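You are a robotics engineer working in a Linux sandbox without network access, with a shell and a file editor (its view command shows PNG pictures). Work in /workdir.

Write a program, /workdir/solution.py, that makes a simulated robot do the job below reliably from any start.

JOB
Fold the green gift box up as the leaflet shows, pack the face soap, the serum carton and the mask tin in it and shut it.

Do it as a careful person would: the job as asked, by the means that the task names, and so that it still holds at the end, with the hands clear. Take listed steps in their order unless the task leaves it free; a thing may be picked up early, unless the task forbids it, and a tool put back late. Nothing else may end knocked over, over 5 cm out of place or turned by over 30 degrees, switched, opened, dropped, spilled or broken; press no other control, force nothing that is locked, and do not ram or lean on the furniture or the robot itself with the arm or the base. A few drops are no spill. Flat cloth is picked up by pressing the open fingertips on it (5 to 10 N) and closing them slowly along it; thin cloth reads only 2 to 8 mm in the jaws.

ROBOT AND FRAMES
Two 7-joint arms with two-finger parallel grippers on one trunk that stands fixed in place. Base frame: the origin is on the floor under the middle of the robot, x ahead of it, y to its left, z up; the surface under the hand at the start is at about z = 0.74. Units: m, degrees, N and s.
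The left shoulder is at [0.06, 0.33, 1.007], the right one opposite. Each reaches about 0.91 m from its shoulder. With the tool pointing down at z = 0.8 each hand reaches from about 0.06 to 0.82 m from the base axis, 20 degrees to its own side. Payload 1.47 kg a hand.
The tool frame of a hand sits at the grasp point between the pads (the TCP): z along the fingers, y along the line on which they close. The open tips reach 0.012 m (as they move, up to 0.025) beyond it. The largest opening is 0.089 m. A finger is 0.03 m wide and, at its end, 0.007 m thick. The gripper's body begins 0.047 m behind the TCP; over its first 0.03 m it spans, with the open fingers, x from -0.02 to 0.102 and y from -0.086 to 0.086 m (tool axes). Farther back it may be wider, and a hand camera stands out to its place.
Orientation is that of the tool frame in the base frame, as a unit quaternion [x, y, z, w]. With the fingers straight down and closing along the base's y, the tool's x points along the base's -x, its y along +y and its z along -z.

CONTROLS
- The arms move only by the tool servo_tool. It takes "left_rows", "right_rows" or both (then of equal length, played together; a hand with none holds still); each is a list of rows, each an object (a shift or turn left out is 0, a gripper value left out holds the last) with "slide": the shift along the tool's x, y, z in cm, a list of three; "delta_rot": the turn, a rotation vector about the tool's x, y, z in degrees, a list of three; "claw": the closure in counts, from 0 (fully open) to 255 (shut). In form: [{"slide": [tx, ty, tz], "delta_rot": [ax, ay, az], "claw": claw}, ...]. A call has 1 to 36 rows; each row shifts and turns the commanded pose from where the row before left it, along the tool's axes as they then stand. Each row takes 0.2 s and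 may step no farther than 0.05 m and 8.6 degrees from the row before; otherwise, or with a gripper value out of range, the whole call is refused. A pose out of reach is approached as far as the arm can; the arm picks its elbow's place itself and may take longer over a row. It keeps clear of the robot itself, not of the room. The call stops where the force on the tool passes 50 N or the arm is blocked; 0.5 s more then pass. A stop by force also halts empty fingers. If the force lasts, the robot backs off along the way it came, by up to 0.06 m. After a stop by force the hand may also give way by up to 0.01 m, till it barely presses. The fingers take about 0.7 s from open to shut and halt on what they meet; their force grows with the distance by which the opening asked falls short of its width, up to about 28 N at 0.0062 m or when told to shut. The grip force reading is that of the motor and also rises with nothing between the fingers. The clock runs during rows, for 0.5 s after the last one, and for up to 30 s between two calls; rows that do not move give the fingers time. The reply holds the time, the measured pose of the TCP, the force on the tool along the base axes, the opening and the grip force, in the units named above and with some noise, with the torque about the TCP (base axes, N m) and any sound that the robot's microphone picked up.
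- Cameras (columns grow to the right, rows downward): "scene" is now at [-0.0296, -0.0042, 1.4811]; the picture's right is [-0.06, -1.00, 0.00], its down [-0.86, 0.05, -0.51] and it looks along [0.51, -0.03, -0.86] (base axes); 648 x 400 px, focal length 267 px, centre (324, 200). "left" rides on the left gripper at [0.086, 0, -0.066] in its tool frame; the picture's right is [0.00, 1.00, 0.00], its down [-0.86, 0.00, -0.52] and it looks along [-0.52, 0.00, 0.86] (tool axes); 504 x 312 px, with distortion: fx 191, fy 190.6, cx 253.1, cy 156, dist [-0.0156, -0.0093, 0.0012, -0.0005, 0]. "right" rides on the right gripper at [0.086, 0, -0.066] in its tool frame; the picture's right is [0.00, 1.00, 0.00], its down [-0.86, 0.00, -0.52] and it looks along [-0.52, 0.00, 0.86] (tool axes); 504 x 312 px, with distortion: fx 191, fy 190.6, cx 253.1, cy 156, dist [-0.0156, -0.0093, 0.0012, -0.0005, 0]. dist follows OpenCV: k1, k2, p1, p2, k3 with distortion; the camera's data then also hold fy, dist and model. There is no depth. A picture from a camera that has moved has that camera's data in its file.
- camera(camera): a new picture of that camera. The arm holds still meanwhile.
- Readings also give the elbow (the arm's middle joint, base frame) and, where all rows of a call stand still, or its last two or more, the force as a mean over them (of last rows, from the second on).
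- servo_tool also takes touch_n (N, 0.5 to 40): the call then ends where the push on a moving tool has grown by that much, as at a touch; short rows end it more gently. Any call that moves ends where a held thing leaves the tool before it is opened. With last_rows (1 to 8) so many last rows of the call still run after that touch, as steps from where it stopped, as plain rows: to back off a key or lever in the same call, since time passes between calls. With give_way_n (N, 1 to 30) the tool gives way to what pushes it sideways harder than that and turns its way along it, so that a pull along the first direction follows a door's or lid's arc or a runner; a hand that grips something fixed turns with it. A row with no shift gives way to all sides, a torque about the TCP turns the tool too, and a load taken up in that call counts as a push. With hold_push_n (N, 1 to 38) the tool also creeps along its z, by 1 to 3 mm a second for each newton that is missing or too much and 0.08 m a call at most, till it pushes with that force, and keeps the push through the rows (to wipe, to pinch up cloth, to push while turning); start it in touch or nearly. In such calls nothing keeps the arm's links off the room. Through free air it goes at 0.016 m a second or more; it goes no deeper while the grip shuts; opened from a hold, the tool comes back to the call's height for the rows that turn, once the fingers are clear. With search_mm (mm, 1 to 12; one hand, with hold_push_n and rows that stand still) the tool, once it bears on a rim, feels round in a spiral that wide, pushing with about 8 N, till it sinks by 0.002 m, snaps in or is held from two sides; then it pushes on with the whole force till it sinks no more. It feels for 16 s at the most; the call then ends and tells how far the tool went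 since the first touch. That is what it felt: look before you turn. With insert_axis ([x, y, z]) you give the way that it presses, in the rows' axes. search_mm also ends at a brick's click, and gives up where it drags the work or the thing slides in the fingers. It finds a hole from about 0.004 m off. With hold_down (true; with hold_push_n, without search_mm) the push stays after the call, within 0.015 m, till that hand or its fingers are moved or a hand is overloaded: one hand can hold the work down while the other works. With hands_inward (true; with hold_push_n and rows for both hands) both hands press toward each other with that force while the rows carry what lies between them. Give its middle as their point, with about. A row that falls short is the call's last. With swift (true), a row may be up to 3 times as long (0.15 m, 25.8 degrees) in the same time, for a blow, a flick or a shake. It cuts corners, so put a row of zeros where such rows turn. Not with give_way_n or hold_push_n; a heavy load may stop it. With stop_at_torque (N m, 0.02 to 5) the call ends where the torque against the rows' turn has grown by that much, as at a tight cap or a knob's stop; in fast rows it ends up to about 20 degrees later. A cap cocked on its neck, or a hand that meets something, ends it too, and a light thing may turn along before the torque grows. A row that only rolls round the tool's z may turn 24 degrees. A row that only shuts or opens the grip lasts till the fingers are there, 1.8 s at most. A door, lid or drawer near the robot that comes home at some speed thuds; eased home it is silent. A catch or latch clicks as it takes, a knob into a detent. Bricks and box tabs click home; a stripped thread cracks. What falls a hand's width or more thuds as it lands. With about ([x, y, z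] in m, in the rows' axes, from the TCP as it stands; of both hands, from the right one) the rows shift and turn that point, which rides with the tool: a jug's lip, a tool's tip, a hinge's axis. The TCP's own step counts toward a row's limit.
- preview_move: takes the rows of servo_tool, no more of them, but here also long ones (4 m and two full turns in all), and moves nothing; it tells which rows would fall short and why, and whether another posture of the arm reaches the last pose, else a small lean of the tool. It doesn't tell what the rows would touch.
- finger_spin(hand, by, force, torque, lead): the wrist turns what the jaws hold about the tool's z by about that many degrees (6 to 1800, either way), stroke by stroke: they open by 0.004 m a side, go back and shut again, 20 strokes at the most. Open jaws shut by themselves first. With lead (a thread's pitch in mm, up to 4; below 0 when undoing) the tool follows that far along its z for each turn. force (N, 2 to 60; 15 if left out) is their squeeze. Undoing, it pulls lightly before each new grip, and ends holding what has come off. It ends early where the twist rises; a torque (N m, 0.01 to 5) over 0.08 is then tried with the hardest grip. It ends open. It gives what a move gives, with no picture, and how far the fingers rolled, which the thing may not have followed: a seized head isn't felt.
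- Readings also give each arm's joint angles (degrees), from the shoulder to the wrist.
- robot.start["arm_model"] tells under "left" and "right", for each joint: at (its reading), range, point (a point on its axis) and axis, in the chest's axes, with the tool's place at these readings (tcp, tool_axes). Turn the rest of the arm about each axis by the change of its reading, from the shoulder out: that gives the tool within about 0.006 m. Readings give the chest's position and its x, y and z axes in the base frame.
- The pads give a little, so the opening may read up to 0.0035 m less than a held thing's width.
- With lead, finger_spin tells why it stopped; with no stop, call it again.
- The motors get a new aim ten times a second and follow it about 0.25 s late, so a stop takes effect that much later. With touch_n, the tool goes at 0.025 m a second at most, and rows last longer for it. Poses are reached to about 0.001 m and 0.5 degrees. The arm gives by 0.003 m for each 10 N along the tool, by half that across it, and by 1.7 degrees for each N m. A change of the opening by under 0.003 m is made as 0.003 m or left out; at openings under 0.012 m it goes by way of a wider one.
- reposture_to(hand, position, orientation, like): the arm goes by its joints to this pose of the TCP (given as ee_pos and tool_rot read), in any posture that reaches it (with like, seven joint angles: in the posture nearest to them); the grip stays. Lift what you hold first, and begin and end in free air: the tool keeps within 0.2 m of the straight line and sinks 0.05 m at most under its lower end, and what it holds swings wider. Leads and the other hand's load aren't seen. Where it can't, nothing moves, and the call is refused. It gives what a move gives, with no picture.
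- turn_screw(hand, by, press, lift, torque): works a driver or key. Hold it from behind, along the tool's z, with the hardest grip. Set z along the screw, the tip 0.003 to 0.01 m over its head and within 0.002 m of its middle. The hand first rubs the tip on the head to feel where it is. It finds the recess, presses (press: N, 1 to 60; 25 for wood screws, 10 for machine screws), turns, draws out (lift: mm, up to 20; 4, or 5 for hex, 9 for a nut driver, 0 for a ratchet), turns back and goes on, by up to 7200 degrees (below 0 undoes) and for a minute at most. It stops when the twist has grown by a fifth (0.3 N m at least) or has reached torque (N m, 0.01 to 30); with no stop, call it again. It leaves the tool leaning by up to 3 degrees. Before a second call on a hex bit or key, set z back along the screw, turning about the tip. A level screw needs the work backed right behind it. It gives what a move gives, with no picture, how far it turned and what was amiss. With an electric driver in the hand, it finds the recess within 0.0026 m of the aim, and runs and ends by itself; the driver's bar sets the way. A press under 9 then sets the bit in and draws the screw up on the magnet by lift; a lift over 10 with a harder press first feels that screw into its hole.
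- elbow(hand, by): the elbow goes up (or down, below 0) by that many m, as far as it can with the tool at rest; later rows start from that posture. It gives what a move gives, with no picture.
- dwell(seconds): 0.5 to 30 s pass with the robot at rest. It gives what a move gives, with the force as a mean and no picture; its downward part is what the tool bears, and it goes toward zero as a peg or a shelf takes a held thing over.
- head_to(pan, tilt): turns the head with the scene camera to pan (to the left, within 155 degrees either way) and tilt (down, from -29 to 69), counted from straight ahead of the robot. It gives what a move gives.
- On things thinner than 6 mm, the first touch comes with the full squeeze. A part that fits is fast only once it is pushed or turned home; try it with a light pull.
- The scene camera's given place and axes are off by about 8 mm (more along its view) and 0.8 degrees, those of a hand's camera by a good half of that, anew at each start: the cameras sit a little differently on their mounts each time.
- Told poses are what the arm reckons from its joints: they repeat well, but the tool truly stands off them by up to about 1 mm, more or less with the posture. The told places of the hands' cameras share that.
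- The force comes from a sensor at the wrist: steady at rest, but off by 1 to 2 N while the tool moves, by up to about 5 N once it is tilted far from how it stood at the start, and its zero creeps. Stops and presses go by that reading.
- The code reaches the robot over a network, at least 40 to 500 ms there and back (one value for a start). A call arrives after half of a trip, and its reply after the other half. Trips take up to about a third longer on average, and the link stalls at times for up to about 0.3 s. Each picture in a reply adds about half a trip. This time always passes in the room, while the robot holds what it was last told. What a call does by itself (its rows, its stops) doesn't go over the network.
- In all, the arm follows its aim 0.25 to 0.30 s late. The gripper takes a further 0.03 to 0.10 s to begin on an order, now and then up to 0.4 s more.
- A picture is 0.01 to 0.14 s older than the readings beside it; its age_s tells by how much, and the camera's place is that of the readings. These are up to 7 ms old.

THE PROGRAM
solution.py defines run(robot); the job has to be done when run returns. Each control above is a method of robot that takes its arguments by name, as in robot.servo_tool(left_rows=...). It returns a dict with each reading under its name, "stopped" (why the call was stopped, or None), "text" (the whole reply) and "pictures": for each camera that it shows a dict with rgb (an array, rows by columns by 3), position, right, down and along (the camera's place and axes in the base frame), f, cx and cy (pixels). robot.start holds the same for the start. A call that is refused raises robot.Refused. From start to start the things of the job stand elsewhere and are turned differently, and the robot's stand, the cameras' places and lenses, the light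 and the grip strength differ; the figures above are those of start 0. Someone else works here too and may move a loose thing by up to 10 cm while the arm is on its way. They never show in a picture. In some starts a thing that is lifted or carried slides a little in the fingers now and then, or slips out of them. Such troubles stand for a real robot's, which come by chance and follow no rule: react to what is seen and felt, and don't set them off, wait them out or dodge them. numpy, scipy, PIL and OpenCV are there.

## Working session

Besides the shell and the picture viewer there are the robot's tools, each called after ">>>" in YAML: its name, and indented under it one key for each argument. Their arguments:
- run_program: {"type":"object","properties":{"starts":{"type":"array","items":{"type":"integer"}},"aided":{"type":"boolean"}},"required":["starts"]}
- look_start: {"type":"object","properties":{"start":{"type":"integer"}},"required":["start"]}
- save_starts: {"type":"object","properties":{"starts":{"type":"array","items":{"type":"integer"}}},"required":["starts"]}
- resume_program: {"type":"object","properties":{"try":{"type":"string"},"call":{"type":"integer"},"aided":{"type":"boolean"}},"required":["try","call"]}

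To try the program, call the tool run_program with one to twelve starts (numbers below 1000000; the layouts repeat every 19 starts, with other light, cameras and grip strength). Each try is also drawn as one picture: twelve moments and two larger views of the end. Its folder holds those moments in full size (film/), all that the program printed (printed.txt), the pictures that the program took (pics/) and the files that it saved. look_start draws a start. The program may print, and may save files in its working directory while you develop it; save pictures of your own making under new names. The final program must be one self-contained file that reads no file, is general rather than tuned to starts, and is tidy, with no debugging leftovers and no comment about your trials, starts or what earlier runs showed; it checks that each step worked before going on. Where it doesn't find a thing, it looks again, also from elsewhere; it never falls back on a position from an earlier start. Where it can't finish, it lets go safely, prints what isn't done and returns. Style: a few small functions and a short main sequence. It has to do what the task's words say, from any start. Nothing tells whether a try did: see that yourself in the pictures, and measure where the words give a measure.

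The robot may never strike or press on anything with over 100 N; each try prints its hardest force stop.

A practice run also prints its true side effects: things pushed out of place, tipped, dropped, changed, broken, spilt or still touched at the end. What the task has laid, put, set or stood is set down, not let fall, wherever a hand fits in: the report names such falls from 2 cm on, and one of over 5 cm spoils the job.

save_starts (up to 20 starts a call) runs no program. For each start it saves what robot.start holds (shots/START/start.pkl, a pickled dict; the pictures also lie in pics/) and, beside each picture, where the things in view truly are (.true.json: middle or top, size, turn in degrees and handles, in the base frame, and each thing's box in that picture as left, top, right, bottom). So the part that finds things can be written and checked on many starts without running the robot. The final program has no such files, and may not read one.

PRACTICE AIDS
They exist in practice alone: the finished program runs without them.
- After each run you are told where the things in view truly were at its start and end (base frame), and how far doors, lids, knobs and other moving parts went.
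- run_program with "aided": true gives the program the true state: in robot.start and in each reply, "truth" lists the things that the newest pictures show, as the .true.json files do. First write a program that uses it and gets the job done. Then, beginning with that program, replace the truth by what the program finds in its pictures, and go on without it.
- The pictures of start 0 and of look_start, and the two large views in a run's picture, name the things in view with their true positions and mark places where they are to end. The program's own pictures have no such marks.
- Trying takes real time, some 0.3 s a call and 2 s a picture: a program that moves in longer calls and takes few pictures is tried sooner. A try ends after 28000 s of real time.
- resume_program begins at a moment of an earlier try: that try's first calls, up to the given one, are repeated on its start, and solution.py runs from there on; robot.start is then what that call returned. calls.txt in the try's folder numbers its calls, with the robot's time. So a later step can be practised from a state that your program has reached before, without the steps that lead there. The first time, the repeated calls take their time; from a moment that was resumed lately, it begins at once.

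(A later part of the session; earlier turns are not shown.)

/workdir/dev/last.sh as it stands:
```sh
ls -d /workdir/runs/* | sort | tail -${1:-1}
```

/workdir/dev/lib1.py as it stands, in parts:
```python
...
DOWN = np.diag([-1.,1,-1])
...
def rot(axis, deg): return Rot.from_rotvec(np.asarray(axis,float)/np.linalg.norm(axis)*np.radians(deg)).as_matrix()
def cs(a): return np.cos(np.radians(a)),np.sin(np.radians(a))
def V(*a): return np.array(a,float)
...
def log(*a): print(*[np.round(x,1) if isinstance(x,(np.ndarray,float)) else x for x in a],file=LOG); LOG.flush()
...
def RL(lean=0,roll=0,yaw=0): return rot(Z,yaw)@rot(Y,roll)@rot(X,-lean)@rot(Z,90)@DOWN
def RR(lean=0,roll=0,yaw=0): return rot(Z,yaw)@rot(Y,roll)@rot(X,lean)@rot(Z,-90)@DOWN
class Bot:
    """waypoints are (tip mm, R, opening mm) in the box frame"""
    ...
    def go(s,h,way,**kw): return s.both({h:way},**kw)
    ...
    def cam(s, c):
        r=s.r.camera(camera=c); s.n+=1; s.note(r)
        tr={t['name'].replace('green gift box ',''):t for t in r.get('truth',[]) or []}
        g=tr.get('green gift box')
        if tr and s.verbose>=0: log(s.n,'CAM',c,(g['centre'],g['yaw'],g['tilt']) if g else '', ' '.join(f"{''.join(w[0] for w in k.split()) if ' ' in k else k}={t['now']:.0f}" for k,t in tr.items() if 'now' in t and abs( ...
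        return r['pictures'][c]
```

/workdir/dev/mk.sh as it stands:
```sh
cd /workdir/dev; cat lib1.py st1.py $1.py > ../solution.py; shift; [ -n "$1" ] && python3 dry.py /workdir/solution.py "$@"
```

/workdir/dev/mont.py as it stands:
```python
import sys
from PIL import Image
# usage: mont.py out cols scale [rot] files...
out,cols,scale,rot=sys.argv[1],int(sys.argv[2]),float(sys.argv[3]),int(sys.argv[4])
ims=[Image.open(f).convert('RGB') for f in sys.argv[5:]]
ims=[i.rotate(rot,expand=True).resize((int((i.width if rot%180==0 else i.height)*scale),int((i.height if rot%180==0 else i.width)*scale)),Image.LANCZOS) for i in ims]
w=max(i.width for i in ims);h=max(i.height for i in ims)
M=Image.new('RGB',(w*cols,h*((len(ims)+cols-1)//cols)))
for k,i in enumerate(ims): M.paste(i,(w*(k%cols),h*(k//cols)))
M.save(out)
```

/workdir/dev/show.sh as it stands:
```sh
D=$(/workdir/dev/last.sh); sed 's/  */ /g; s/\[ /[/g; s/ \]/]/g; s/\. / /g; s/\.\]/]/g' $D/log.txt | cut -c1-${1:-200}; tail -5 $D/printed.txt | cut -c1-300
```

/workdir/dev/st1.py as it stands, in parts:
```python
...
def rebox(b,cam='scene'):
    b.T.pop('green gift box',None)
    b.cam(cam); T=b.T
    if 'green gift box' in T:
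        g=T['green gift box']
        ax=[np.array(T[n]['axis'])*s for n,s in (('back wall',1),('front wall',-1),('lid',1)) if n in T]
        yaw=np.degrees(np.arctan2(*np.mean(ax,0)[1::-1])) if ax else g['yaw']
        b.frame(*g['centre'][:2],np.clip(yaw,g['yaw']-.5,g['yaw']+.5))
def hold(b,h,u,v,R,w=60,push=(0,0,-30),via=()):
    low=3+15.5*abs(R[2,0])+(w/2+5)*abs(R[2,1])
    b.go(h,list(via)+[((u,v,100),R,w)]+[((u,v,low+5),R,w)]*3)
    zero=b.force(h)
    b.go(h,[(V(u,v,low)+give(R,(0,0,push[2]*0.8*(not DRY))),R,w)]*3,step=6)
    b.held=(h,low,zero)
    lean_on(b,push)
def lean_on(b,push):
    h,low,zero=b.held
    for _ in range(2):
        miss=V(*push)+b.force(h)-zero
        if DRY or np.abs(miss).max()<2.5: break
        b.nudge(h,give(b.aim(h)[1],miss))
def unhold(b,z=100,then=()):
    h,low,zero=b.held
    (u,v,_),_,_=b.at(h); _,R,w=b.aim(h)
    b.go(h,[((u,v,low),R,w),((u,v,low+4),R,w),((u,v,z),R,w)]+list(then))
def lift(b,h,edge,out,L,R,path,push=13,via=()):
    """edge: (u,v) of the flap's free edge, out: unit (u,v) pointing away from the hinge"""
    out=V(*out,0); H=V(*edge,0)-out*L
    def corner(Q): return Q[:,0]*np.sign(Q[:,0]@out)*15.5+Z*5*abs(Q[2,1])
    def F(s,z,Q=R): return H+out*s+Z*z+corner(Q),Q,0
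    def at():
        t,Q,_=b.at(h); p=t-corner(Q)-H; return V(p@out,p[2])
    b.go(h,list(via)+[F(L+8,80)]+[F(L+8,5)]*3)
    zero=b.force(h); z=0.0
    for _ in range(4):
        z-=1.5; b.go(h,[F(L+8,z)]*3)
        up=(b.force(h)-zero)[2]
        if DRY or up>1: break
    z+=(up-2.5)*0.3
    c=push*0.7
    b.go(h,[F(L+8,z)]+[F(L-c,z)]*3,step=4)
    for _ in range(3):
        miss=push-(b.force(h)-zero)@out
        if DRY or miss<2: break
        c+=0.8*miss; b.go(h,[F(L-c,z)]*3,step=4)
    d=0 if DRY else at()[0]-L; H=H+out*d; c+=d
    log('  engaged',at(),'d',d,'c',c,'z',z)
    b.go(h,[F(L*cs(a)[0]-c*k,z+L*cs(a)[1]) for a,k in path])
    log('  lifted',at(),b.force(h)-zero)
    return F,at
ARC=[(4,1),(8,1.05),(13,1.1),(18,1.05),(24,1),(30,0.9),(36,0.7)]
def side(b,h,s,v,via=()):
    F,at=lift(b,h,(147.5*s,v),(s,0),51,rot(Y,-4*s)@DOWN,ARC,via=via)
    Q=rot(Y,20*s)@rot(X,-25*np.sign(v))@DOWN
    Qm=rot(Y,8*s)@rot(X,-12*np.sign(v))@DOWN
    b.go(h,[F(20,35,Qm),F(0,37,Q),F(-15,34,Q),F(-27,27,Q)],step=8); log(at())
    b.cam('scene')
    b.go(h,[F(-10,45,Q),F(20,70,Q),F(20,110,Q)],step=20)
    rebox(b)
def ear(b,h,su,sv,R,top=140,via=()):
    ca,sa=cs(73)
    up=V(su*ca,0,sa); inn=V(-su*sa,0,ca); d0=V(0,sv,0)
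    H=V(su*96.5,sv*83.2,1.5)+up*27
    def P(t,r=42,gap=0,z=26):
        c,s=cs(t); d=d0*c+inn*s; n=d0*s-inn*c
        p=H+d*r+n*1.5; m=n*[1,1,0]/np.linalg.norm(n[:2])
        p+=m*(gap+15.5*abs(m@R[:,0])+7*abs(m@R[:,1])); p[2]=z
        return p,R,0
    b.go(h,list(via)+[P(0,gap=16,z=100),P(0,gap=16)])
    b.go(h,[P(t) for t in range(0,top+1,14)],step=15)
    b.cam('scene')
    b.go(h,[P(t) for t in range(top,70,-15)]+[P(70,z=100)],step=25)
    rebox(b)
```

```bash
cd /workdir/dev; python3 - <<'EOF'
s=open('st1.py').read()
s=s.replace("for _ in range(2):\n        miss=V(*push)","for _ in range(3):\n        miss=V(*push)")
s=s.replace("push=13","push=18")
s=s.replace("[(4,1),(8,1.05),(13,1.1),(18,1.05),(24,1),(30,0.9),(36,0.7)]","[(4,1),(8,1),(13,1),(18,1),(24,0.9),(30,0.7),(36,0.5)]")
s=s.replace("F(-27,27,Q)","F(-29,24,Q)")
s=s.replace("ca,sa=cs(73)","ca,sa=cs(75)")
s+='''
def raise_front(b,via=()):
    F,at=lift(b,'right',(0,-195),(0,-1),108.4,RR(-4),[(3,1),(7,1),(12,1),(18,0.9),(24,0.8),(30,0.7)],push=12,via=via)
    b.cam('scene')
    way=[F(100*cs(a)[0],100*cs(a)[1]-k,RR(l)) for a,k,l in((40,4,5),(50,6,15),(62,6,25),(76,5,33),(90,6,35))]
    b.go('right',way+[F(-22,86,RR(35))],step=15); log(at())
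    b.cam('scene')
    b.go('right',[F(-36,72,RR(35)),F(-40,60,RR(35))],step=10); log(at())
    b.cam('scene')
    b.go('right',[F(-30,80,RR(35)),F(0,95,RR(35)),F(50,100,RR(35)),F(90,120,RR(35))],step=20)
    rebox(b)
def jaw(A,w,lean,u=0):
    c,s=cs(lean); return V(u,A[0]+w/2*c,A[1]+w/2*s),rot(X,lean)@DOWN,w
def roll_front(b):
    b.go('right',[jaw((-200,80),56,45),jaw((-175,33),56,45)])
    b.go('right',[jaw((-120,33),56,45),jaw((-90,27),56,45)],step=12)
    b.cam('scene')
    A=(-89.5,27)
    b.go('right',[jaw(A,w,l) for w,l in((56,38),(52,31),(48,24),(44,17))])
    b.cam('scene')
    b.go('right',[jaw(A,w,l) for w,l in((39,11),(34,5),(28,0),(22,0))])
    b.cam('scene')
    b.go('right',[jaw(A,16,0)]*2+[((0,-83.2,27),DOWN,0)]*4)
    b.cam('scene')
    b.go('right',[((0,-83.2,27),DOWN,30)]*3+[((0,-83.2,100),DOWN,30)])
    rebox(b)
'''
open('st1.py','w').write(s)
EOF
cat > e13.py <<'EOF'
def run(robot):
    b = Bot(robot); rebox(b); b.verbose=1
    hold(b,'left',10,10,RL(35),push=(-8,0,-33),via=[((10,20,200),DOWN,60),((10,20,150),RL(35),60)])
    side(b,'right',-1,-25,via=[((-150,-200,150),DOWN,0)])
    b.go('right',[((-100,-250,150),DOWN,0)])
    unhold(b,then=[((100,200,150),DOWN,0)])
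    rebox(b)
    hold(b,'right',-15,-10,RR(35),push=(8,0,-33),via=[((0,-150,150),RR(20),60)])
    side(b,'left',1,25)
    b.verbose=0
    ear(b,'left',1,1,RL(20),via=[((120,130,120),RL(20),0)])
    ear(b,'left',-1,1,RL(20),via=[((0,160,120),RL(20),0)])
    b.go('left',[((0,200,130),RL(20),60)])
    unhold(b,then=[((0,-150,130),RR(20),0)])
    hold(b,'left',0,40,RL(35),push=(0,-4,-30))
    ear(b,'right',1,-1,RR(20),via=[((120,-130,120),RR(20),0)])
    ear(b,'right',-1,-1,RR(20),via=[((0,-160,120),RR(20),0)])
    b.verbose=1
    raise_front(b,via=[((0,-200,120),RR(10),0)])
    roll_front(b)
EOF
sh mk.sh e13 0 11 17
```

```text
0 Lcam-Rcam 12 @31,33; r-reach -180 @60,61,63; relbow-pole 0 @61,63,65; rupper-pole 1 @61,63,65,67,69; rfore-pole 20 @61; Lcam-Rlink 14 @69
11 r-reach -35 @15,65,67,69; l-reach -28 @30,31; Lcam-Rcam 12 @31,33; Lcam-Rlink 14 @69
17 lfing-leaflet 5 @17,18,19; Lcam-Rcam 12 @31,33; r-reach -131 @60; rfore-pole 0 @60,61,63; relbow-pole 0 @60,61,63,65; rupper-pole 0 @60,61,63,65,67,69; Lcam-Rlink 14 @69
```

>>> run_program:
  starts: [0]
  aided: true

```text
start 0: the program ran to its end; ended at 154 s after 80 calls; force stops 1, the hardest at 50 N; side effects: giftbox is still touched; giftbox inner is still touched; picture: runs/016_start0/film.png
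truly, at the start (base frame, m): green gift box middle [0.404, 0.169, 0.741], turned 0.0 degrees; face soap middle [0.313, -0.203, 0.754], turned -78.0 degrees; green gift box inside top [0.404, 0.171, 0.743], turned 0.0 degrees; serum carton middle [0.398, -0.194, 0.755], turned -89.0 degrees; mask tin middle [0.482, -0.184, 0.754], turned -84.0 degrees; gift box leaflet middle [0.73, 0.128, 0.873], turned -95.0 degrees; green gift box right side middle [0.526, 0.168, 0.741], turned to 0.0 degrees (shut 90.0, open 0.0); green gift box right back ear middle [0.527, 0.28, 0.741], turned to 0.0 degrees (shut 90.0, open 0.0); green gift box right front ear middle [0.525, 0.056, 0.741], turned to -0.0 degrees (shut 90.0, open 0.0); green gift box back wall middle [0.405, 0.281, 0.741], turned to -0.0 degrees (shut 90.0, open 0.0); white goods tray middle [0.398, -0.194, 0.745], turned -84.0 degrees; green gift box right lid wing middle [0.518, 0.391, 0.741], turned to 0.0 degrees (shut 90.0, open 0.0); green gift box front wall middle [0.403, 0.057, 0.741], turned to -0.0 degrees (shut 90.0, open 0.0); green gift box lid middle [0.406, 0.388, 0.741], turned to 0.0 degrees (shut 90.0, open 0.0); green gift box wall top middle [0.403, 0.028, 0.741], turned to -0.0 degrees (shut 90.0, open 0.0); towel middle [0.622, -0.438, 0.761], its own corners [[0.533, -0.406, 0.743], [0.656, -0.481, 0.743], [0.767, -0.458, 0.743], [0.54, -0.37, 0.743]], 26% lying open
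truly, at the end (base frame, m): green gift box middle [0.424, 0.157, 0.741], turned -10.0 degrees; face soap middle [0.313, -0.203, 0.754], turned -78.0 degrees; green gift box inside top [0.425, 0.159, 0.743], turned -10.0 degrees; serum carton middle [0.398, -0.194, 0.755], turned -89.0 degrees; mask tin middle [0.482, -0.184, 0.754], turned -84.0 degrees; green gift box inner wall middle [0.407, 0.057, 0.819], turned to 4.3 degrees (shut 90.0, open 0.0); green gift box back wall middle [0.443, 0.268, 0.742], turned to 0.1 degrees (shut 90.0, open 0.0); green gift box wall top middle [0.407, 0.051, 0.791], turned to 31.4 degrees (shut 90.0, open 0.0); green gift box right back ear middle [0.519, 0.235, 0.775], turned to 71.2 degrees (shut 90.0, open 0.0); green gift box front wall middle [0.408, 0.061, 0.765], turned to 65.5 degrees (shut 90.0, open 0.0); green gift box right side middle [0.529, 0.14, 0.766], turned to 69.3 degrees (shut 90.0, open 0.0); green gift box left front ear middle [0.333, 0.083, 0.775], turned to 79.6 degrees (shut 90.0, open 0.0); green gift box left side middle [0.321, 0.175, 0.766], turned to 70.2 degrees (shut 90.0, open 0.0); green gift box right front ear middle [0.487, 0.057, 0.776], turned to 79.2 degrees (shut 90.0, open 0.0); green gift box left back ear middle [0.34, 0.285, 0.766], turned to 1.3 degrees (shut 90.0, open 0.0); green gift box lid middle [0.461, 0.373, 0.742], turned to -0.1 degrees (shut 90.0, open 0.0)
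truly, parts that move: green gift box right side turns from 90 (shut) to 0 (open) degrees: 0 at the start, 0 to 135.2 on the way, 69.3 at the end; green gift box right back ear turns from 90 (shut) to 0 (open) degrees: 0 at the start, -1.4 to 138 on the way, 71.2 at the end; green gift box right front ear turns from 90 (shut) to 0 (open) degrees: -0 at the start, -3.9 to 139.3 on the way, 79.2 at the end; green gift box back wall turns from 90 (shut) to 0 (open) degrees: -0 at the start, -0 to 0.4 on the way, 0.1 at the end; green gift box right lid wing turns from 90 (shut) to 0 (open) degrees: 0 at the start, 0 to 0.1 on the way, 0.1 at the end; green gift box front wall turns from 90 (shut) to 0 (open) degrees: -0 at the start, -0 to 100.5 on the way, 65.5 at the end; green gift box lid turns from 90 (shut) to 0 (open) degrees: 0 at the start, -0.3 to 0 on the way, -0.1 at the end; green gift box wall top turns from 90 (shut) to 0 (open) degrees: -0 at the start, -0 to 56.6 on the way, 31.4 at the end
```

```bash
cd /workdir/dev; sh show.sh
```

```text
1 CAM scene ([0.404, 0.169, 0.741], 0.0, 0) 
2 L [9.9 10.1 17.2] e [0 0.1 0.3] F [-0.1 -0.2 -0.5] w 60.0 
3 L [11.3 12.5 10.9] e [1.5 -2.2 9.9] F [-3.3 -3.4 30.1] w 61.5 
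4 L [8.1 12.4 10.7] e [5.4 -1.1 10.3] F [2.3 -3.5 27.4] w 61.5 
5 L [7.2 12.1 10.4] e [8.2 -0.6 11.5] F [5.1 -3.7 28.3] w 62.1 
6 L [6.8 11.7 10.2] e [9.5 0.1 12.3] F [5.8 -1.5 30.8] w 62.7 
7 R [-170.8 -26 6.4] e [0.2 -1 0.3] F [0.2 0 0.1] w 0.0 
8 R [-170.7 -24.9 1.2] e [0.3 0 1.6] F [0.2 0.8 2.4] w 0.0 
9 R [-162.1 -25.4 1] e [-11.3 -0.2 1.4] F [-16.1 -6.1 11.7] w 0.0 
 engaged [51 -0.4] d -0.8 c 11.8 z -1.6
10 R [-154.8 -25.6 27.7] e [-7.9 -0.4 -1.8] F [-10.5 -1 0.8] w 0.0 
 lifted [43.6 26.3] [-10.7 -1 0.7]
11 R [-86.5 -25.5 20.5] e [-5 -0.6 -0.1] F [-7.3 -2.5 3.3] w 0.0 
[-23.8 23.7]
12 CAM scene ([0.406, 0.17, 0.741], -1.0, 0) ls=136 lfe=-2 lbe=-2
13 R [-131.1 -25.2 106.2] e [-0.7 -0.4 -0.5] F [-0 0.3 -1.2] w 0.0 
14 CAM scene ([0.406, 0.17, 0.741], -1.0, 0) ls=70 lfe=-1 lbe=-1
15 R [-100.8 -250.2 150.5] e [-0.8 -0.3 0.5] F [0.1 0.3 0.2] w 0.0 
16 L [4.8 12.2 27.1] e [-95.3 -175.9 -130.4] F [0 -0.1 -0.6] w 59.2 
 16 stopped in row 3 (left hand): the held thing left the tool; the commanded pose is now the measured one
17 L [100.2 200.1 151.4] e [0.2 0 1.4] F [0 -0.4 0] w 0.0 
18 CAM scene ([0.405, 0.17, 0.742], -1.0, 0) lfe=-1
19 R [-15 -9.6 16.3] e [-0.1 0.4 -0.6] F [0.3 0.3 -1.2] w 60.0 
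20 R [-12.3 -11.7 11.8] e [2.7 2.1 12] F [-2 -1.4 18.4] w 53.2 
21 R [-12 -11.5 10.7] e [-0.7 6.5 15.4] F [-4.6 1.3 25.2] w 62.4 
22 R [-10.6 -11.5 10.8] e [-1.2 7 18.2] F [-7.2 -0.2 30.2] w 62.1 
23 L [170.5 24.8 6.3] e [-0.5 -0.2 0.2] F [0.1 0.1 -0.2] w 0.0 
24 L [170.2 24.6 0.7] e [-0.7 -0.4 1.1] F [-0.8 0.5 1.6] w 0.0 
25 L [160.6 27.5 3.6] e [9.7 2.5 4.2] F [17.3 -0 0.3] w 0.0 
 engaged [51 2.1] d -2.3 c 10.3 z -1.7
26 L [150.6 27.6 31.6] e [4.6 2.5 2.2] F [9.5 1.9 1.7] w 0.0 
 lifted [41 30.3] [9.4 1.8 1.9]
27 L [83.5 25.2 23.8] e [3.5 0.3 3.2] F [4.3 1.1 3.7] w 0.0 
[-25.4 26.9]
28 CAM scene ([0.403, 0.171, 0.741], 0.0, 0) rs=135 rbe=-1 ls=70 rfe=-1 lfe=-1 lbe=-1
29 L [128.8 25 106.4] e [-0 0 -0.2] F [-0.1 -0 -0.3] w 0.0 
30 CAM scene ([0.403, 0.171, 0.741], 0.0, 0) ls=70 rs=70 lfe=-1 rbe=-1 rfe=-1 lbe=-1
33 CAM scene ([0.404, 0.171, 0.741], 0.0, 0) rbe=138 rs=69 ls=70 lfe=-1 rfe=-1 lbe=-1
35 CAM scene ([0.404, 0.171, 0.741], 0.0, 0) rbe=72 ls=70 rs=67 lfe=-1 rfe=-1 lbe=-1
 36 stopped in row 10 (left hand): the force on the tool passed its limit at 50 N (the readings are from after the stop); the commanded pose is now the measured one
38 CAM scene ([0.423, 0.157, 0.741], -8.0, 0) ls=123 lfe=-1 rs=67 rbe=71 rfe=-1
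40 CAM scene ([0.424, 0.158, 0.741], -9.0, 0) ls=71 lbe=1 lfe=-1 rs=67 rbe=71 rfe=-1
50 CAM scene ([0.424, 0.158, 0.741], -10.0, 0) rfe=139 rs=69 rbe=71 ls=71 lbe=1 lfe=-1
52 CAM scene ([0.424, 0.157, 0.741], -10.0, 0) rfe=72 rbe=71 ls=71 lbe=1 rs=67 lfe=-1
55 CAM scene ([0.424, 0.157, 0.741], -10.0, 0) lfe=140 ls=70 rbe=71 rs=67 lbe=1 rfe=72
57 CAM scene ([0.424, 0.157, 0.741], -10.0, 0) lfe=73 rbe=71 ls=68 rs=67 rfe=72
58 R [0.6 -216.4 5.3] e [0.5 2 -0.8] F [-0.1 -0 0.1] w 0.0 
59 R [0.4 -216.1 0.6] e [0.4 2.2 1] F [-1.8 -2 6.2] w 0.0 
60 R [0.7 -208 0.9] e [0.8 -5.7 0.2] F [-4.1 -14.8 12.1] w 0.0 
 engaged [108.4 -0.4] d -2.5 c 5.9 z -0.4
61 R [0.7 -191.5 52.7] e [0.7 -2 -2.2] F [-1 -6.6 1.9] w 0.0 
 lifted [91.9 51.5] [-0.9 -6.5 1.8]
62 CAM scene ([0.424, 0.158, 0.741], -10.0, 0) iw=14 wt=15 rbe=71 fw=16 ls=68 rs=67 lfe=73 rfe=72
63 R [-0.3 -71.9 78.3] e [-0.3 2.9 1.2] F [-0.1 -1.1 1.6] w 0.0 
[-24.9 87.2]
64 CAM scene ([0.424, 0.158, 0.741], -10.0, 0) iw=14 wt=50 fw=76 rbe=71 lfe=89 rfe=90 ls=66 rs=65
65 R [0.5 -50.7 67.6] e [0.5 5.8 16.2] F [-5.3 -5.8 29.4] w 0.0 
[-46 76.7]
66 CAM scene ([0.424, 0.158, 0.741], -10.0, 0) iw=9 wt=53 fw=99 rbe=71 lfe=128 rfe=130 ls=73 rs=72 lbe=1
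67 R [0.7 -184.9 109.6] e [0.7 1.9 -1.5] F [-0.1 0.3 -1.2] w 0.0 
68 CAM scene ([0.424, 0.157, 0.741], -10.0, 0) rbe=71 iw=4 wt=26 ls=70 rs=69 lbe=1 fw=50 lfe=73 rfe=73
69 R [0.3 -154.2 50.7] e [0.4 1 -2] F [0 0.4 -1.4] w 55.9 
70 R [0.4 -68.5 46.8] e [0.4 1.9 -0.2] F [-0.4 -2.1 2.7] w 57.6 
71 CAM scene ([0.424, 0.157, 0.741], -10.0, 0) wt=43 iw=8 fw=100 lfe=125 rfe=125 rbe=71 ls=67 rs=67
72 R [0.7 -66.2 35.5] e [0.6 2.3 1.6] F [-0.9 -1.6 5.3] w 46.7 
73 CAM scene ([0.424, 0.157, 0.741], -10.0, 0) wt=40 iw=7 fw=98 rfe=119 lfe=119 rbe=71 ls=68 rs=68
74 R [1 -72.3 32.9] e [0.8 5.9 5.2] F [0.3 2 9.7] w 31.3 
75 CAM scene ([0.424, 0.157, 0.741], -10.0, 0) wt=51 iw=13 fw=100 rfe=133 lfe=133 rbe=71 ls=70 rs=70 lbe=1
76 R [1.1 -75.6 34] e [0.9 7.2 7] F [-0 -0.5 2] w 31.3 
 76 stopped in row 3 (right hand): the held thing left the tool; the commanded pose is now the measured one
77 R [1.3 -78.6 33.8] e [1.2 4.2 6.8] F [1.2 2.4 11.9] w 31.3 
78 CAM scene ([0.425, 0.157, 0.741], -10.0, 0) wt=57 iw=14 fw=93 rfe=123 lfe=123 rbe=71 rs=71 ls=71 lbe=1
79 R [0.1 -83.8 99.5] e [0.2 -0.5 -0.4] F [-0 -0.3 0.2] w 29.9 
80 CAM scene ([0.424, 0.157, 0.741], -10.0, 0) iw=4 wt=31 rbe=71 fw=66 rs=69 lfe=80 ls=70 rfe=79 lbe=1
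```

```bash
cd /workdir/runs/016_start0; ls pics | tr '\n' ' '; python3 - <<'EOF'
from PIL import Image
import glob
fs=sorted(glob.glob('pics/*scene.png'))
sel=fs[7:9]+fs[-9:-8]+fs[-6:-1]+fs[-1:]
M=Image.new('RGB',(3*560,3*420))
for k,f in enumerate(sel):
    M.paste(Image.open(f).crop((170,110,370,260)).resize((560,420),Image.LANCZOS),(560*(k%3),420*(k//3)))
M.save('/workdir/tmp/a.png'); print(sel)
EOF
```

```text
000_left.json 000_left.png 000_right.json 000_right.png 000_scene.json 000_scene.png 001_scene.json 001_scene.png 016_scene.json 016_scene.png 018_scene.json 018_scene.png 023_scene.json 023_scene.png 037_scene.json 037_scene.png 039_scene.json 039_scene.png 043_scene.json 043_scene.png 045_scene.json 045_scene.png 049_scene.json 049_scene.png 051_scene.json 051_scene.png 064_scene.json 064_scene.png 066_scene.json 066_scene.png 070_scene.json 070_scene.png 072_scene.json 072_scene.png 078_scene.json 078_scene.png 080_scene.json 080_scene.png 082_scene.json 082_scene.png 084_scene.json 084_scene.png 087_scene.json 087_scene.png 089_scene.json 089_scene.png 091_scene.json 091_scene.png 094_scene.json 094_scene.png 096_scene.json 096_scene.png ['pics/043_scene.png', 'pics/045_scene.png', 'pics/078_scene.png', 'pics/084_scene.png', 'pics/087_scene.png', 'pics/089_scene.png', 'pics/091_scene.png', 'pics/094_scene.png', 'pics/096_scene.png']
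```

View /workdir/tmp/a.png

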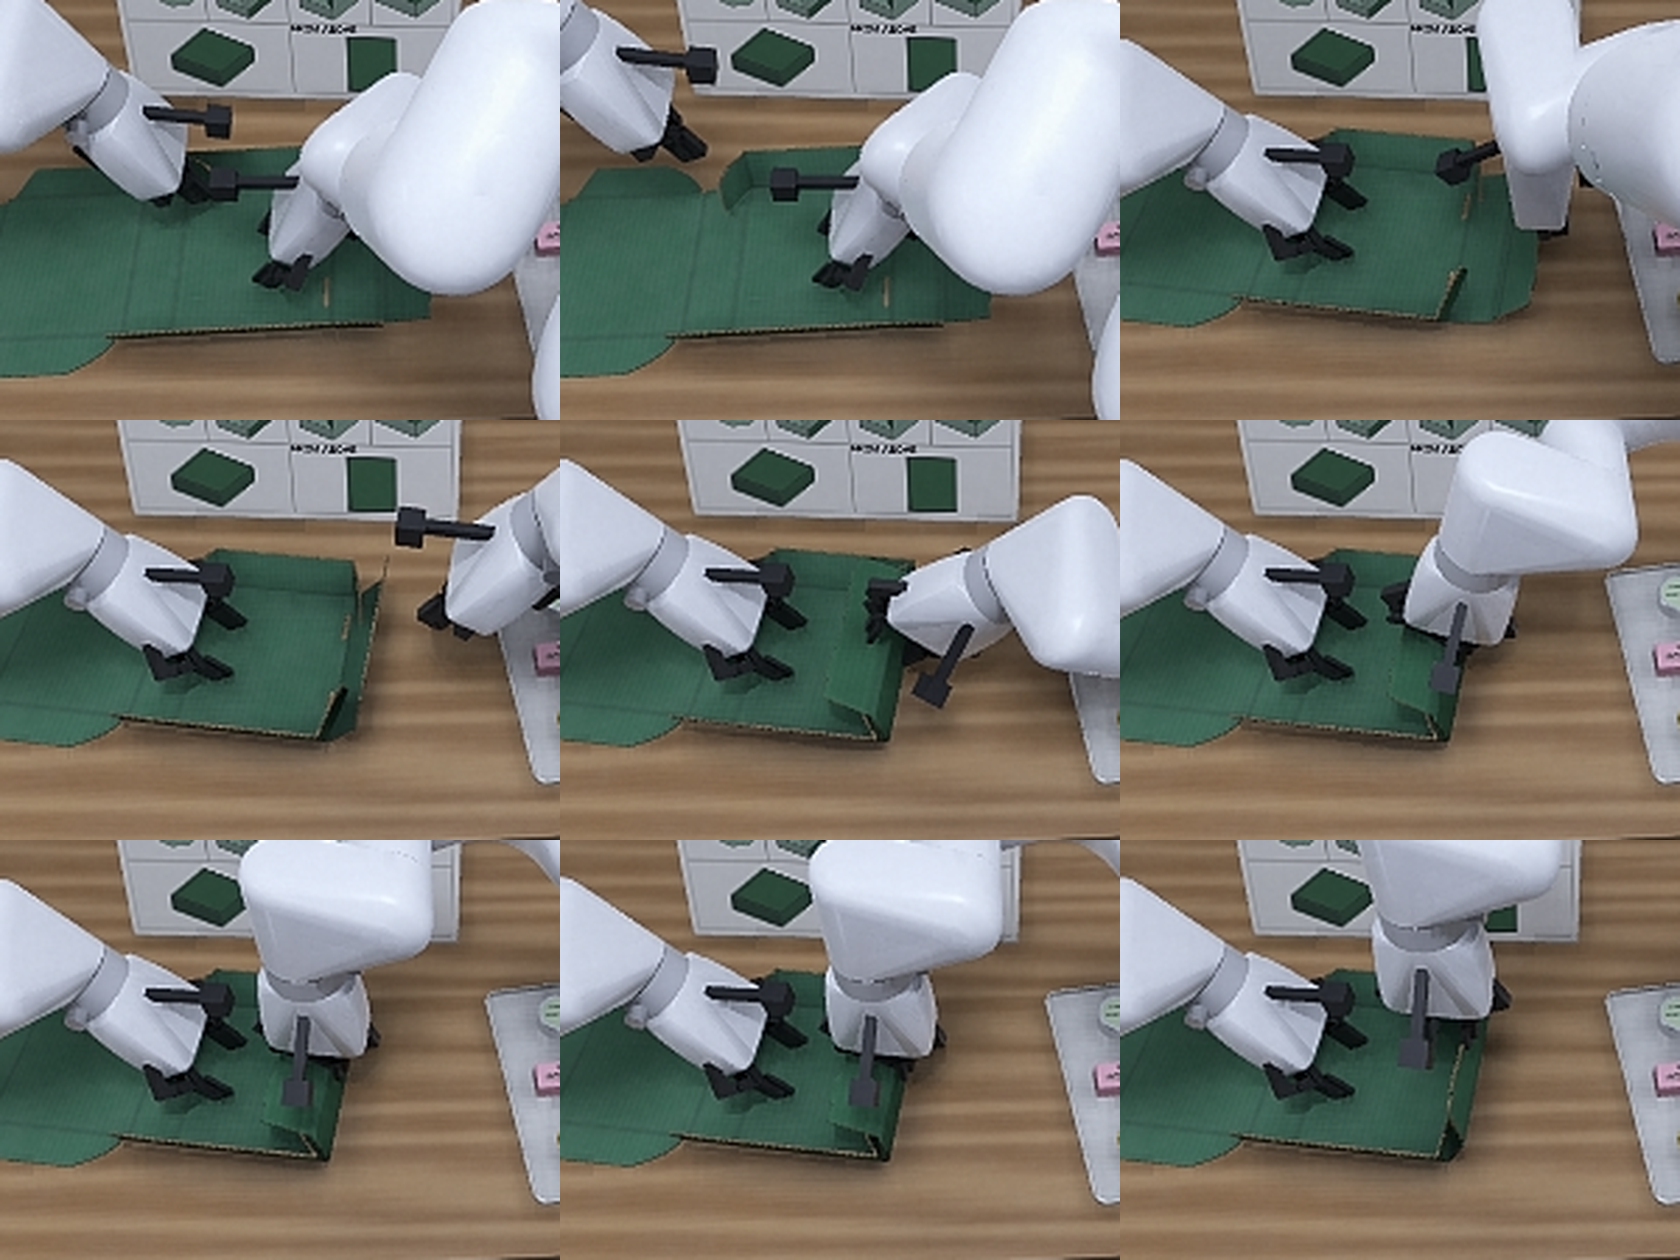

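```bash
cd /workdir/dev; sed -n '30,38p;66,70p' ../runs/016_start0/calls.txt | tr '\n' ';'; python3 - <<'EOF'
s=open('st1.py').read()
i=s.index('def roll_front')
s=s[:i]+s[i:].replace("b.cam('scene')","b.cam('right')")
open('st1.py','w').write(s)
EOF
cat > e14.py <<'EOF'
def run(robot):
    b = Bot(robot); rebox(b); b.verbose=2
    roll_front(b)
EOF
sh mk.sh e14
```

```text
30 63.0 s camera;31 67.0 s servo_tool;32 70.2 s servo_tool;33 70.4 s camera;34 72.8 s servo_tool;35 73.0 s camera;36 76.0 s servo_tool;37 79.2 s servo_tool;38 79.4 s camera;66 129.4 s camera;67 133.1 s servo_tool;68 133.3 s camera;69 137.1 s servo_tool;70 139.5 s servo_tool;
```

>>> resume_program:
  try: "016_start0"
  call: 67
  aided: true

```text
start 0: the program ran to its end; ended at 154 s after 13 calls; force stops 1, the hardest at 50 N; side effects: giftbox is still touched; giftbox inner is still touched; picture: runs/017_start0/film.png
truly, at the start (base frame, m): green gift box middle [0.404, 0.169, 0.741], turned 0.0 degrees; face soap middle [0.313, -0.203, 0.754], turned -78.0 degrees; green gift box inside top [0.404, 0.171, 0.743], turned 0.0 degrees; serum carton middle [0.398, -0.194, 0.755], turned -89.0 degrees; mask tin middle [0.482, -0.184, 0.754], turned -84.0 degrees; gift box leaflet middle [0.73, 0.128, 0.873], turned -95.0 degrees; green gift box right side middle [0.526, 0.168, 0.741], turned to 0.0 degrees (shut 90.0, open 0.0); green gift box right back ear middle [0.527, 0.28, 0.741], turned to 0.0 degrees (shut 90.0, open 0.0); green gift box right front ear middle [0.525, 0.056, 0.741], turned to -0.0 degrees (shut 90.0, open 0.0); green gift box back wall middle [0.405, 0.281, 0.741], turned to -0.0 degrees (shut 90.0, open 0.0); white goods tray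 middle [0.398, -0.194, 0.745], turned -84.0 degrees; green gift box right lid wing middle [0.518, 0.391, 0.741], turned to 0.0 degrees (shut 90.0, open 0.0); green gift box front wall middle [0.403, 0.057, 0.741], turned to -0.0 degrees (shut 90.0, open 0.0); green gift box lid middle [0.406, 0.388, 0.741], turned to 0.0 degrees (shut 90.0, open 0.0); green gift box wall top middle [0.403, 0.028, 0.741], turned to -0.0 degrees (shut 90.0, open 0.0); towel middle [0.622, -0.438, 0.761], its own corners [[0.533, -0.406, 0.743], [0.656, -0.481, 0.743], [0.767, -0.458, 0.743], [0.54, -0.37, 0.743]], 26% lying open
truly, at the end (base frame, m): green gift box middle [0.424, 0.157, 0.741], turned -10.0 degrees; face soap middle [0.313, -0.203, 0.754], turned -78.0 degrees; green gift box inside top [0.425, 0.159, 0.743], turned -10.0 degrees; serum carton middle [0.398, -0.194, 0.755], turned -89.0 degrees; mask tin middle [0.482, -0.184, 0.754], turned -84.0 degrees; green gift box inner wall middle [0.412, 0.082, 0.819], turned to 5.7 degrees (shut 90.0, open 0.0); green gift box back wall middle [0.443, 0.268, 0.742], turned to 0.1 degrees (shut 90.0, open 0.0); green gift box wall top middle [0.409, 0.066, 0.795], turned to 36.3 degrees (shut 90.0, open 0.0); green gift box right back ear middle [0.518, 0.235, 0.775], turned to 71.2 degrees (shut 90.0, open 0.0); green gift box front wall middle [0.409, 0.068, 0.767], turned to 81.7 degrees (shut 90.0, open 0.0); green gift box left front ear middle [0.334, 0.086, 0.775], turned to 86.5 degrees (shut 90.0, open 0.0); green gift box right front ear middle [0.487, 0.061, 0.775], turned to 86.8 degrees (shut 90.0, open 0.0); green gift box left side middle [0.321, 0.175, 0.766], turned to 71.3 degrees (shut 90.0, open 0.0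); green gift box right side middle [0.528, 0.14, 0.766], turned to 70.4 degrees (shut 90.0, open 0.0); green gift box left back ear middle [0.341, 0.285, 0.766], turned to 1.3 degrees (shut 90.0, open 0.0); green gift box lid middle [0.461, 0.374, 0.742], turned to -0.1 degrees (shut 90.0, open 0.0)
truly, parts that move: green gift box right side turns from 90 (shut) to 0 (open) degrees: 0 at the start, 0 to 135.2 on the way, 70.4 at the end; green gift box right back ear turns from 90 (shut) to 0 (open) degrees: 0 at the start, -1.4 to 138 on the way, 71.2 at the end; green gift box right front ear turns from 90 (shut) to 0 (open) degrees: -0 at the start, -3.9 to 139.3 on the way, 86.8 at the end; green gift box back wall turns from 90 (shut) to 0 (open) degrees: -0 at the start, -0 to 0.4 on the way, 0.1 at the end; green gift box right lid wing turns from 90 (shut) to 0 (open) degrees: 0 at the start, 0 to 0.1 on the way, 0.1 at the end; green gift box front wall turns from 90 (shut) to 0 (open) degrees: -0 at the start, -0 to 99.7 on the way, 81.7 at the end; green gift box lid turns from 90 (shut) to 0 (open) degrees: 0 at the start, -0.3 to 0 on the way, -0.1 at the end; green gift box wall top turns from 90 (shut) to 0 (open) degrees: -0 at the start, -0 to 55.8 on the way, 36.3 at the end
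```

```bash
cd /workdir/dev; sh show.sh; D=$(./last.sh); python3 mont.py ../tmp/a.png 2 1.6 180 $(ls $D/pics/*right.png | tail -4)
```

```text
1 CAM scene ([0.424, 0.157, 0.741], -10.0, 0) rbe=71 iw=4 wt=26 ls=70 rs=69 lbe=1 fw=50 lfe=73 rfe=73
 L [-0.6 42.3 10.7] e [-0.1 -0.1 0] F [-2.2 1.4 30] w 62.4 
2 R [-0.9 -155.5 52.6] e [-0.8 -0.4 -0.2] F [0 0.4 -1.5] w 55.9 
 L [-0.6 42.3 10.7] e [-0.1 -0.1 0] F [-2.1 2.1 29.9] w 62.4 
3 R [0.1 -70.2 48.8] e [0.1 0 1.8] F [-0.4 -2.3 2.1] w 57.1 
4 CAM right ([0.424, 0.157, 0.741], -10.0, 0) wt=40 iw=8 fw=100 lfe=122 rfe=122 rbe=71 ls=67 rs=67 lbe=1
 L [-0.6 42.3 10.7] e [-0.1 -0.1 0] F [-2.6 2.2 29.8] w 62.4 
5 R [-0.5 -66.5 38.7] e [-0.6 2 4.6] F [-0.1 0.4 6.2] w 47.9 
6 CAM right ([0.424, 0.157, 0.741], -10.0, 0) wt=44 iw=8 fw=97 lfe=119 rfe=119 rbe=71 ls=68 rs=68 lbe=1
 L [-0 42.7 11.7] e [0.5 0.6 1.5] F [-2.4 2.7 8.9] w 58.8 
7 R [-0.3 -73.4 35.6] e [-0.4 4.7 8] F [0.1 -0.6 1.6] w 30.8 
 7 stopped in row 4 (right hand): the held thing left the tool; the commanded pose is now the measured one
 L [0.9 41.7 11.4] e [0.9 -1.1 -0.5] F [0.4 -0.1 4.2] w 60.0 
8 R [-0.2 -73.5 35.5] e [-0.2 4.7 7.9] F [-0.5 1.9 13.5] w 30.4 
9 CAM right ([0.424, 0.157, 0.741], -10.0, 0) wt=50 iw=12 fw=98 lfe=125 rfe=125 rbe=71 rs=72 ls=72 lbe=1
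 L [0.8 41.7 11.4] e [0.8 -1.1 -0.5] F [0.3 -0.1 4.1] w 60.0 
10 R [0.1 -78.1 35.3] e [-0 4.7 8.4] F [-1.2 2.2 14.9] w 30.4 
11 CAM right ([0.424, 0.157, 0.741], -10.0, 0) wt=56 iw=12 fw=93 lfe=119 rfe=119 rbe=71 rs=72 ls=72 lbe=1
 L [0.7 41.7 11.4] e [0.7 -1.1 -0.5] F [0.1 -0.3 4.6] w 60.0 
12 R [0.5 -83.4 98.3] e [0.4 -0 -1.7] F [-0.3 -0.8 0.6] w 30.8 
13 CAM scene ([0.424, 0.157, 0.741], -10.0, 0) iw=5 wt=36 rbe=71 fw=81 lfe=86 rfe=86 ls=71 rs=70 lbe=1
```

View /workdir/tmp/a.png

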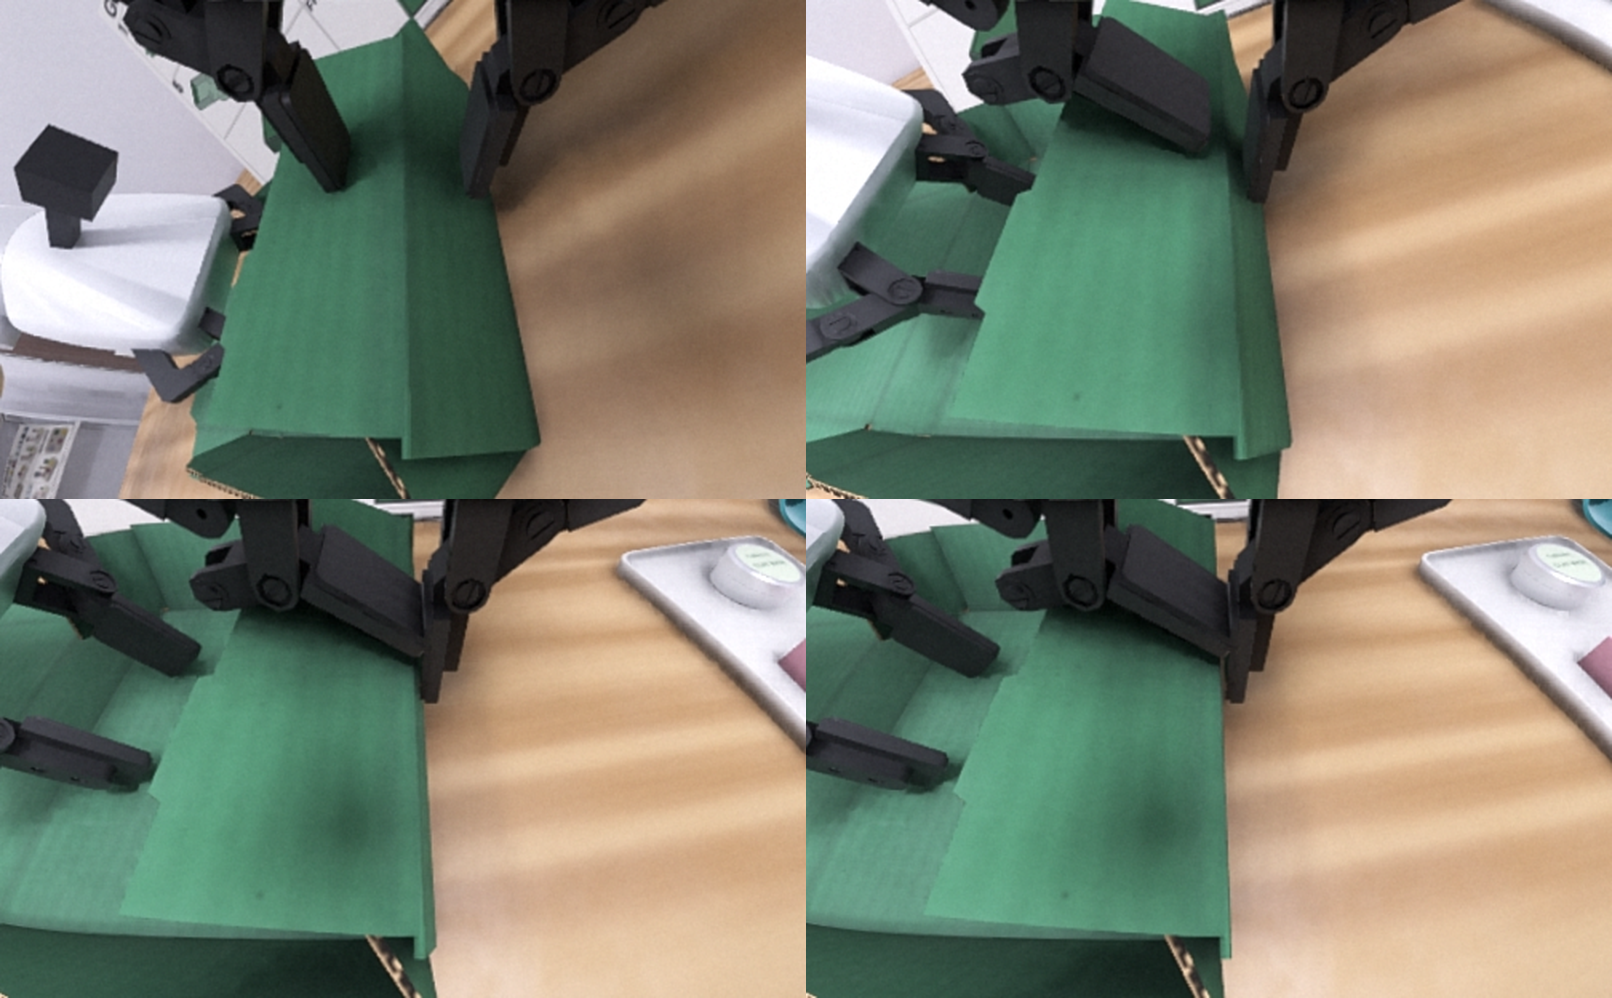

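```bash
cd /workdir/dev
cat > e14.py <<'EOF'
def run(robot):
    b = Bot(robot); rebox(b); b.verbose=3
    R=RL(20)
    b.go('left',[((0,160,120),R,0)])
    b.go('left',[((-128,125,100),R,0)])
    for z in (70,50,38,26):
        b.go('left',[((-128,125,z),R,0)],touch_n=8); b.cam('scene')
    b.cam('right')
EOF
sh mk.sh e14
```

```text
(no output)
```

>>> resume_program:
  try: "016_start0"
  call: 35
  aided: true

```text
start 0: the program ran to its end; ended at 84 s after 12 calls; force stops 0; side effects: giftbox is still touched; picture: runs/018_start0/film.png
truly, at the start (base frame, m): green gift box middle [0.404, 0.169, 0.741], turned 0.0 degrees; face soap middle [0.313, -0.203, 0.754], turned -78.0 degrees; green gift box inside top [0.404, 0.171, 0.743], turned 0.0 degrees; serum carton middle [0.398, -0.194, 0.755], turned -89.0 degrees; mask tin middle [0.482, -0.184, 0.754], turned -84.0 degrees; gift box leaflet middle [0.73, 0.128, 0.873], turned -95.0 degrees; green gift box right side middle [0.526, 0.168, 0.741], turned to 0.0 degrees (shut 90.0, open 0.0); green gift box right back ear middle [0.527, 0.28, 0.741], turned to 0.0 degrees (shut 90.0, open 0.0); green gift box right front ear middle [0.525, 0.056, 0.741], turned to -0.0 degrees (shut 90.0, open 0.0); green gift box back wall middle [0.405, 0.281, 0.741], turned to -0.0 degrees (shut 90.0, open 0.0); white goods tray middle [0.398, -0.194, 0.745], turned -84.0 degrees; green gift box right lid wing middle [0.518, 0.391, 0.741], turned to 0.0 degrees (shut 90.0, open 0.0); green gift box front wall middle [0.403, 0.057, 0.741], turned to -0.0 degrees (shut 90.0, open 0.0); green gift box lid middle [0.406, 0.388, 0.741], turned to 0.0 degrees (shut 90.0, open 0.0); green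 gift box wall top middle [0.403, 0.028, 0.741], turned to -0.0 degrees (shut 90.0, open 0.0); towel middle [0.622, -0.438, 0.761], its own corners [[0.533, -0.406, 0.743], [0.656, -0.481, 0.743], [0.767, -0.458, 0.743], [0.54, -0.37, 0.743]], 26% lying open
truly, at the end (base frame, m): green gift box middle [0.405, 0.171, 0.741], turned 0.0 degrees; green gift box inside top [0.405, 0.173, 0.743], turned 0.0 degrees; serum carton middle [0.398, -0.194, 0.755], turned -89.0 degrees; mask tin middle [0.482, -0.184, 0.754], turned -84.0 degrees; green gift box left back ear middle [0.298, 0.283, 0.765], turned to -0.4 degrees (shut 90.0, open 0.0); green gift box front wall middle [0.405, 0.059, 0.742], turned to 0.0 degrees (shut 90.0, open 0.0); green gift box left side middle [0.299, 0.171, 0.765], turned to 68.3 degrees (shut 90.0, open 0.0); green gift box left lid wing middle [0.292, 0.393, 0.742], turned to 0.0 degrees (shut 90.0, open 0.0); green gift box right side middle [0.511, 0.172, 0.765], turned to 67.2 degrees (shut 90.0, open 0.0); green gift box wall top middle [0.405, 0.03, 0.742], turned to -0.0 degrees (shut 90.0, open 0.0); green gift box left front ear middle [0.299, 0.058, 0.765], turned to -1.0 degrees (shut 90.0, open 0.0); green gift box back wall middle [0.405, 0.284, 0.742], turned to 0.0 degrees (shut 90.0, open 0.0); green gift box right front ear middle [0.512, 0.059, 0.765], turned to -1.2 degrees (shut 90.0, open 0.0); green gift box inner wall middle [0.406, 0.002, 0.742], turned to -0.0 degrees (shut 90.0, open 0.0); green gift box right back ear middle [0.486, 0.264, 0.775], turned to 71.5 degrees (shut 90.0, open 0.0); green gift box lid middle [0.404, 0.391, 0.742], turned to -0.1 degrees (shut 90.0, open 0.0)
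truly, parts that move: green gift box right side turns from 90 (shut) to 0 (open) degrees: 0 at the start, 0 to 135.2 on the way, 67.2 at the end; green gift box right back ear turns from 90 (shut) to 0 (open) degrees: 0 at the start, -1.4 to 138 on the way, 71.5 at the end; green gift box right front ear turns from 90 (shut) to 0 (open) degrees: -0 at the start, -1.4 to -0 on the way, -1.2 at the end; green gift box back wall turns from 90 (shut) to 0 (open) degrees: -0 at the start, -0 to 0.2 on the way, 0 at the end; green gift box right lid wing turns from 90 (shut) to 0 (open) degrees: 0 at the start, 0 to 0 on the way, 0 at the end; green gift box front wall turns from 90 (shut) to 0 (open) degrees: -0 at the start, -0 to -0 on the way, 0 at the end; green gift box lid turns from 90 (shut) to 0 (open) degrees: 0 at the start, -0.2 to 0 on the way, -0.1 at the end; green gift box wall top turns from 90 (shut) to 0 (open) degrees: -0 at the start, -0 to -0 on the way, -0 at the end
```

```bash
cd /workdir/dev; sh show.sh | grep -v "^ R"; D=$(./last.sh); python3 mont.py ../tmp/a.png 2 1.2 0 $(ls $D/pics/*scene.png | tail -1)  $(ls $D/pics/*right.png | tail -1)
```

```text
1 CAM scene ([0.404, 0.171, 0.741], 0.0, 0) rbe=72 ls=70 rs=67 lfe=-1 rfe=-1 lbe=-1
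2 L [0.4 160.3 120.4] e [0.3 0.2 0.4] F [-0.5 0.2 -0.2] w 0.0 [58, -40, -69, 147, -21, 53, -81]
3 L [-128.2 125.1 99.9] e [-0.2 0 -0] F [-0.4 -0.3 -0.2] w 0.0 [31, -62, -51, 171, -27, 60, -75]
4 L [-128.6 125.1 70] e [-0.5 0 -0] F [-0.2 -0.2 -0.1] w 0.0 [31, -56, -57, 174, -31, 53, -77]
5 CAM scene ([0.404, 0.171, 0.741], 0.0, 0) lbe=-1 ls=70 rs=67 lfe=-1 rfe=-1 rbe=72
6 L [-127.9 126 50.2] e [0.2 0.9 0.2] F [-0.2 -0.2 -0.2] w 0.0 [32, -51, -61, 175, -33, 47, -78]
7 CAM scene ([0.404, 0.171, 0.741], 0.0, 0) lbe=-1 ls=70 rs=67 lfe=-1 rfe=-1 rbe=72
8 L [-128.3 125.4 38.2] e [-0.2 0.3 0.2] F [0 -0.2 0] w 0.0 [34, -47, -64, 175, -34, 43, -79]
9 CAM scene ([0.404, 0.171, 0.741], 0.0, 0) lbe=-1 ls=70 rs=67 lfe=-1 rfe=-1 rbe=72
10 L [-127.4 125.2 36.6] e [0.7 0.1 10.6] F [-0.7 0.9 1] w 0.0 [34, -47, -64, 175, -34, 42, -79]
 10 stopped in row 1 (left hand): the force on the tool changed by as much as was asked; the commanded pose now lies on the row's line, as far along as the tool got
11 CAM scene ([0.405, 0.171, 0.741], 0.0, 0) ls=68 rs=67 lfe=-1 rfe=-1 rbe=72
12 CAM right ([0.405, 0.171, 0.741], 0.0, 0) ls=68 rs=67 lfe=-1 rfe=-1 rbe=72
```

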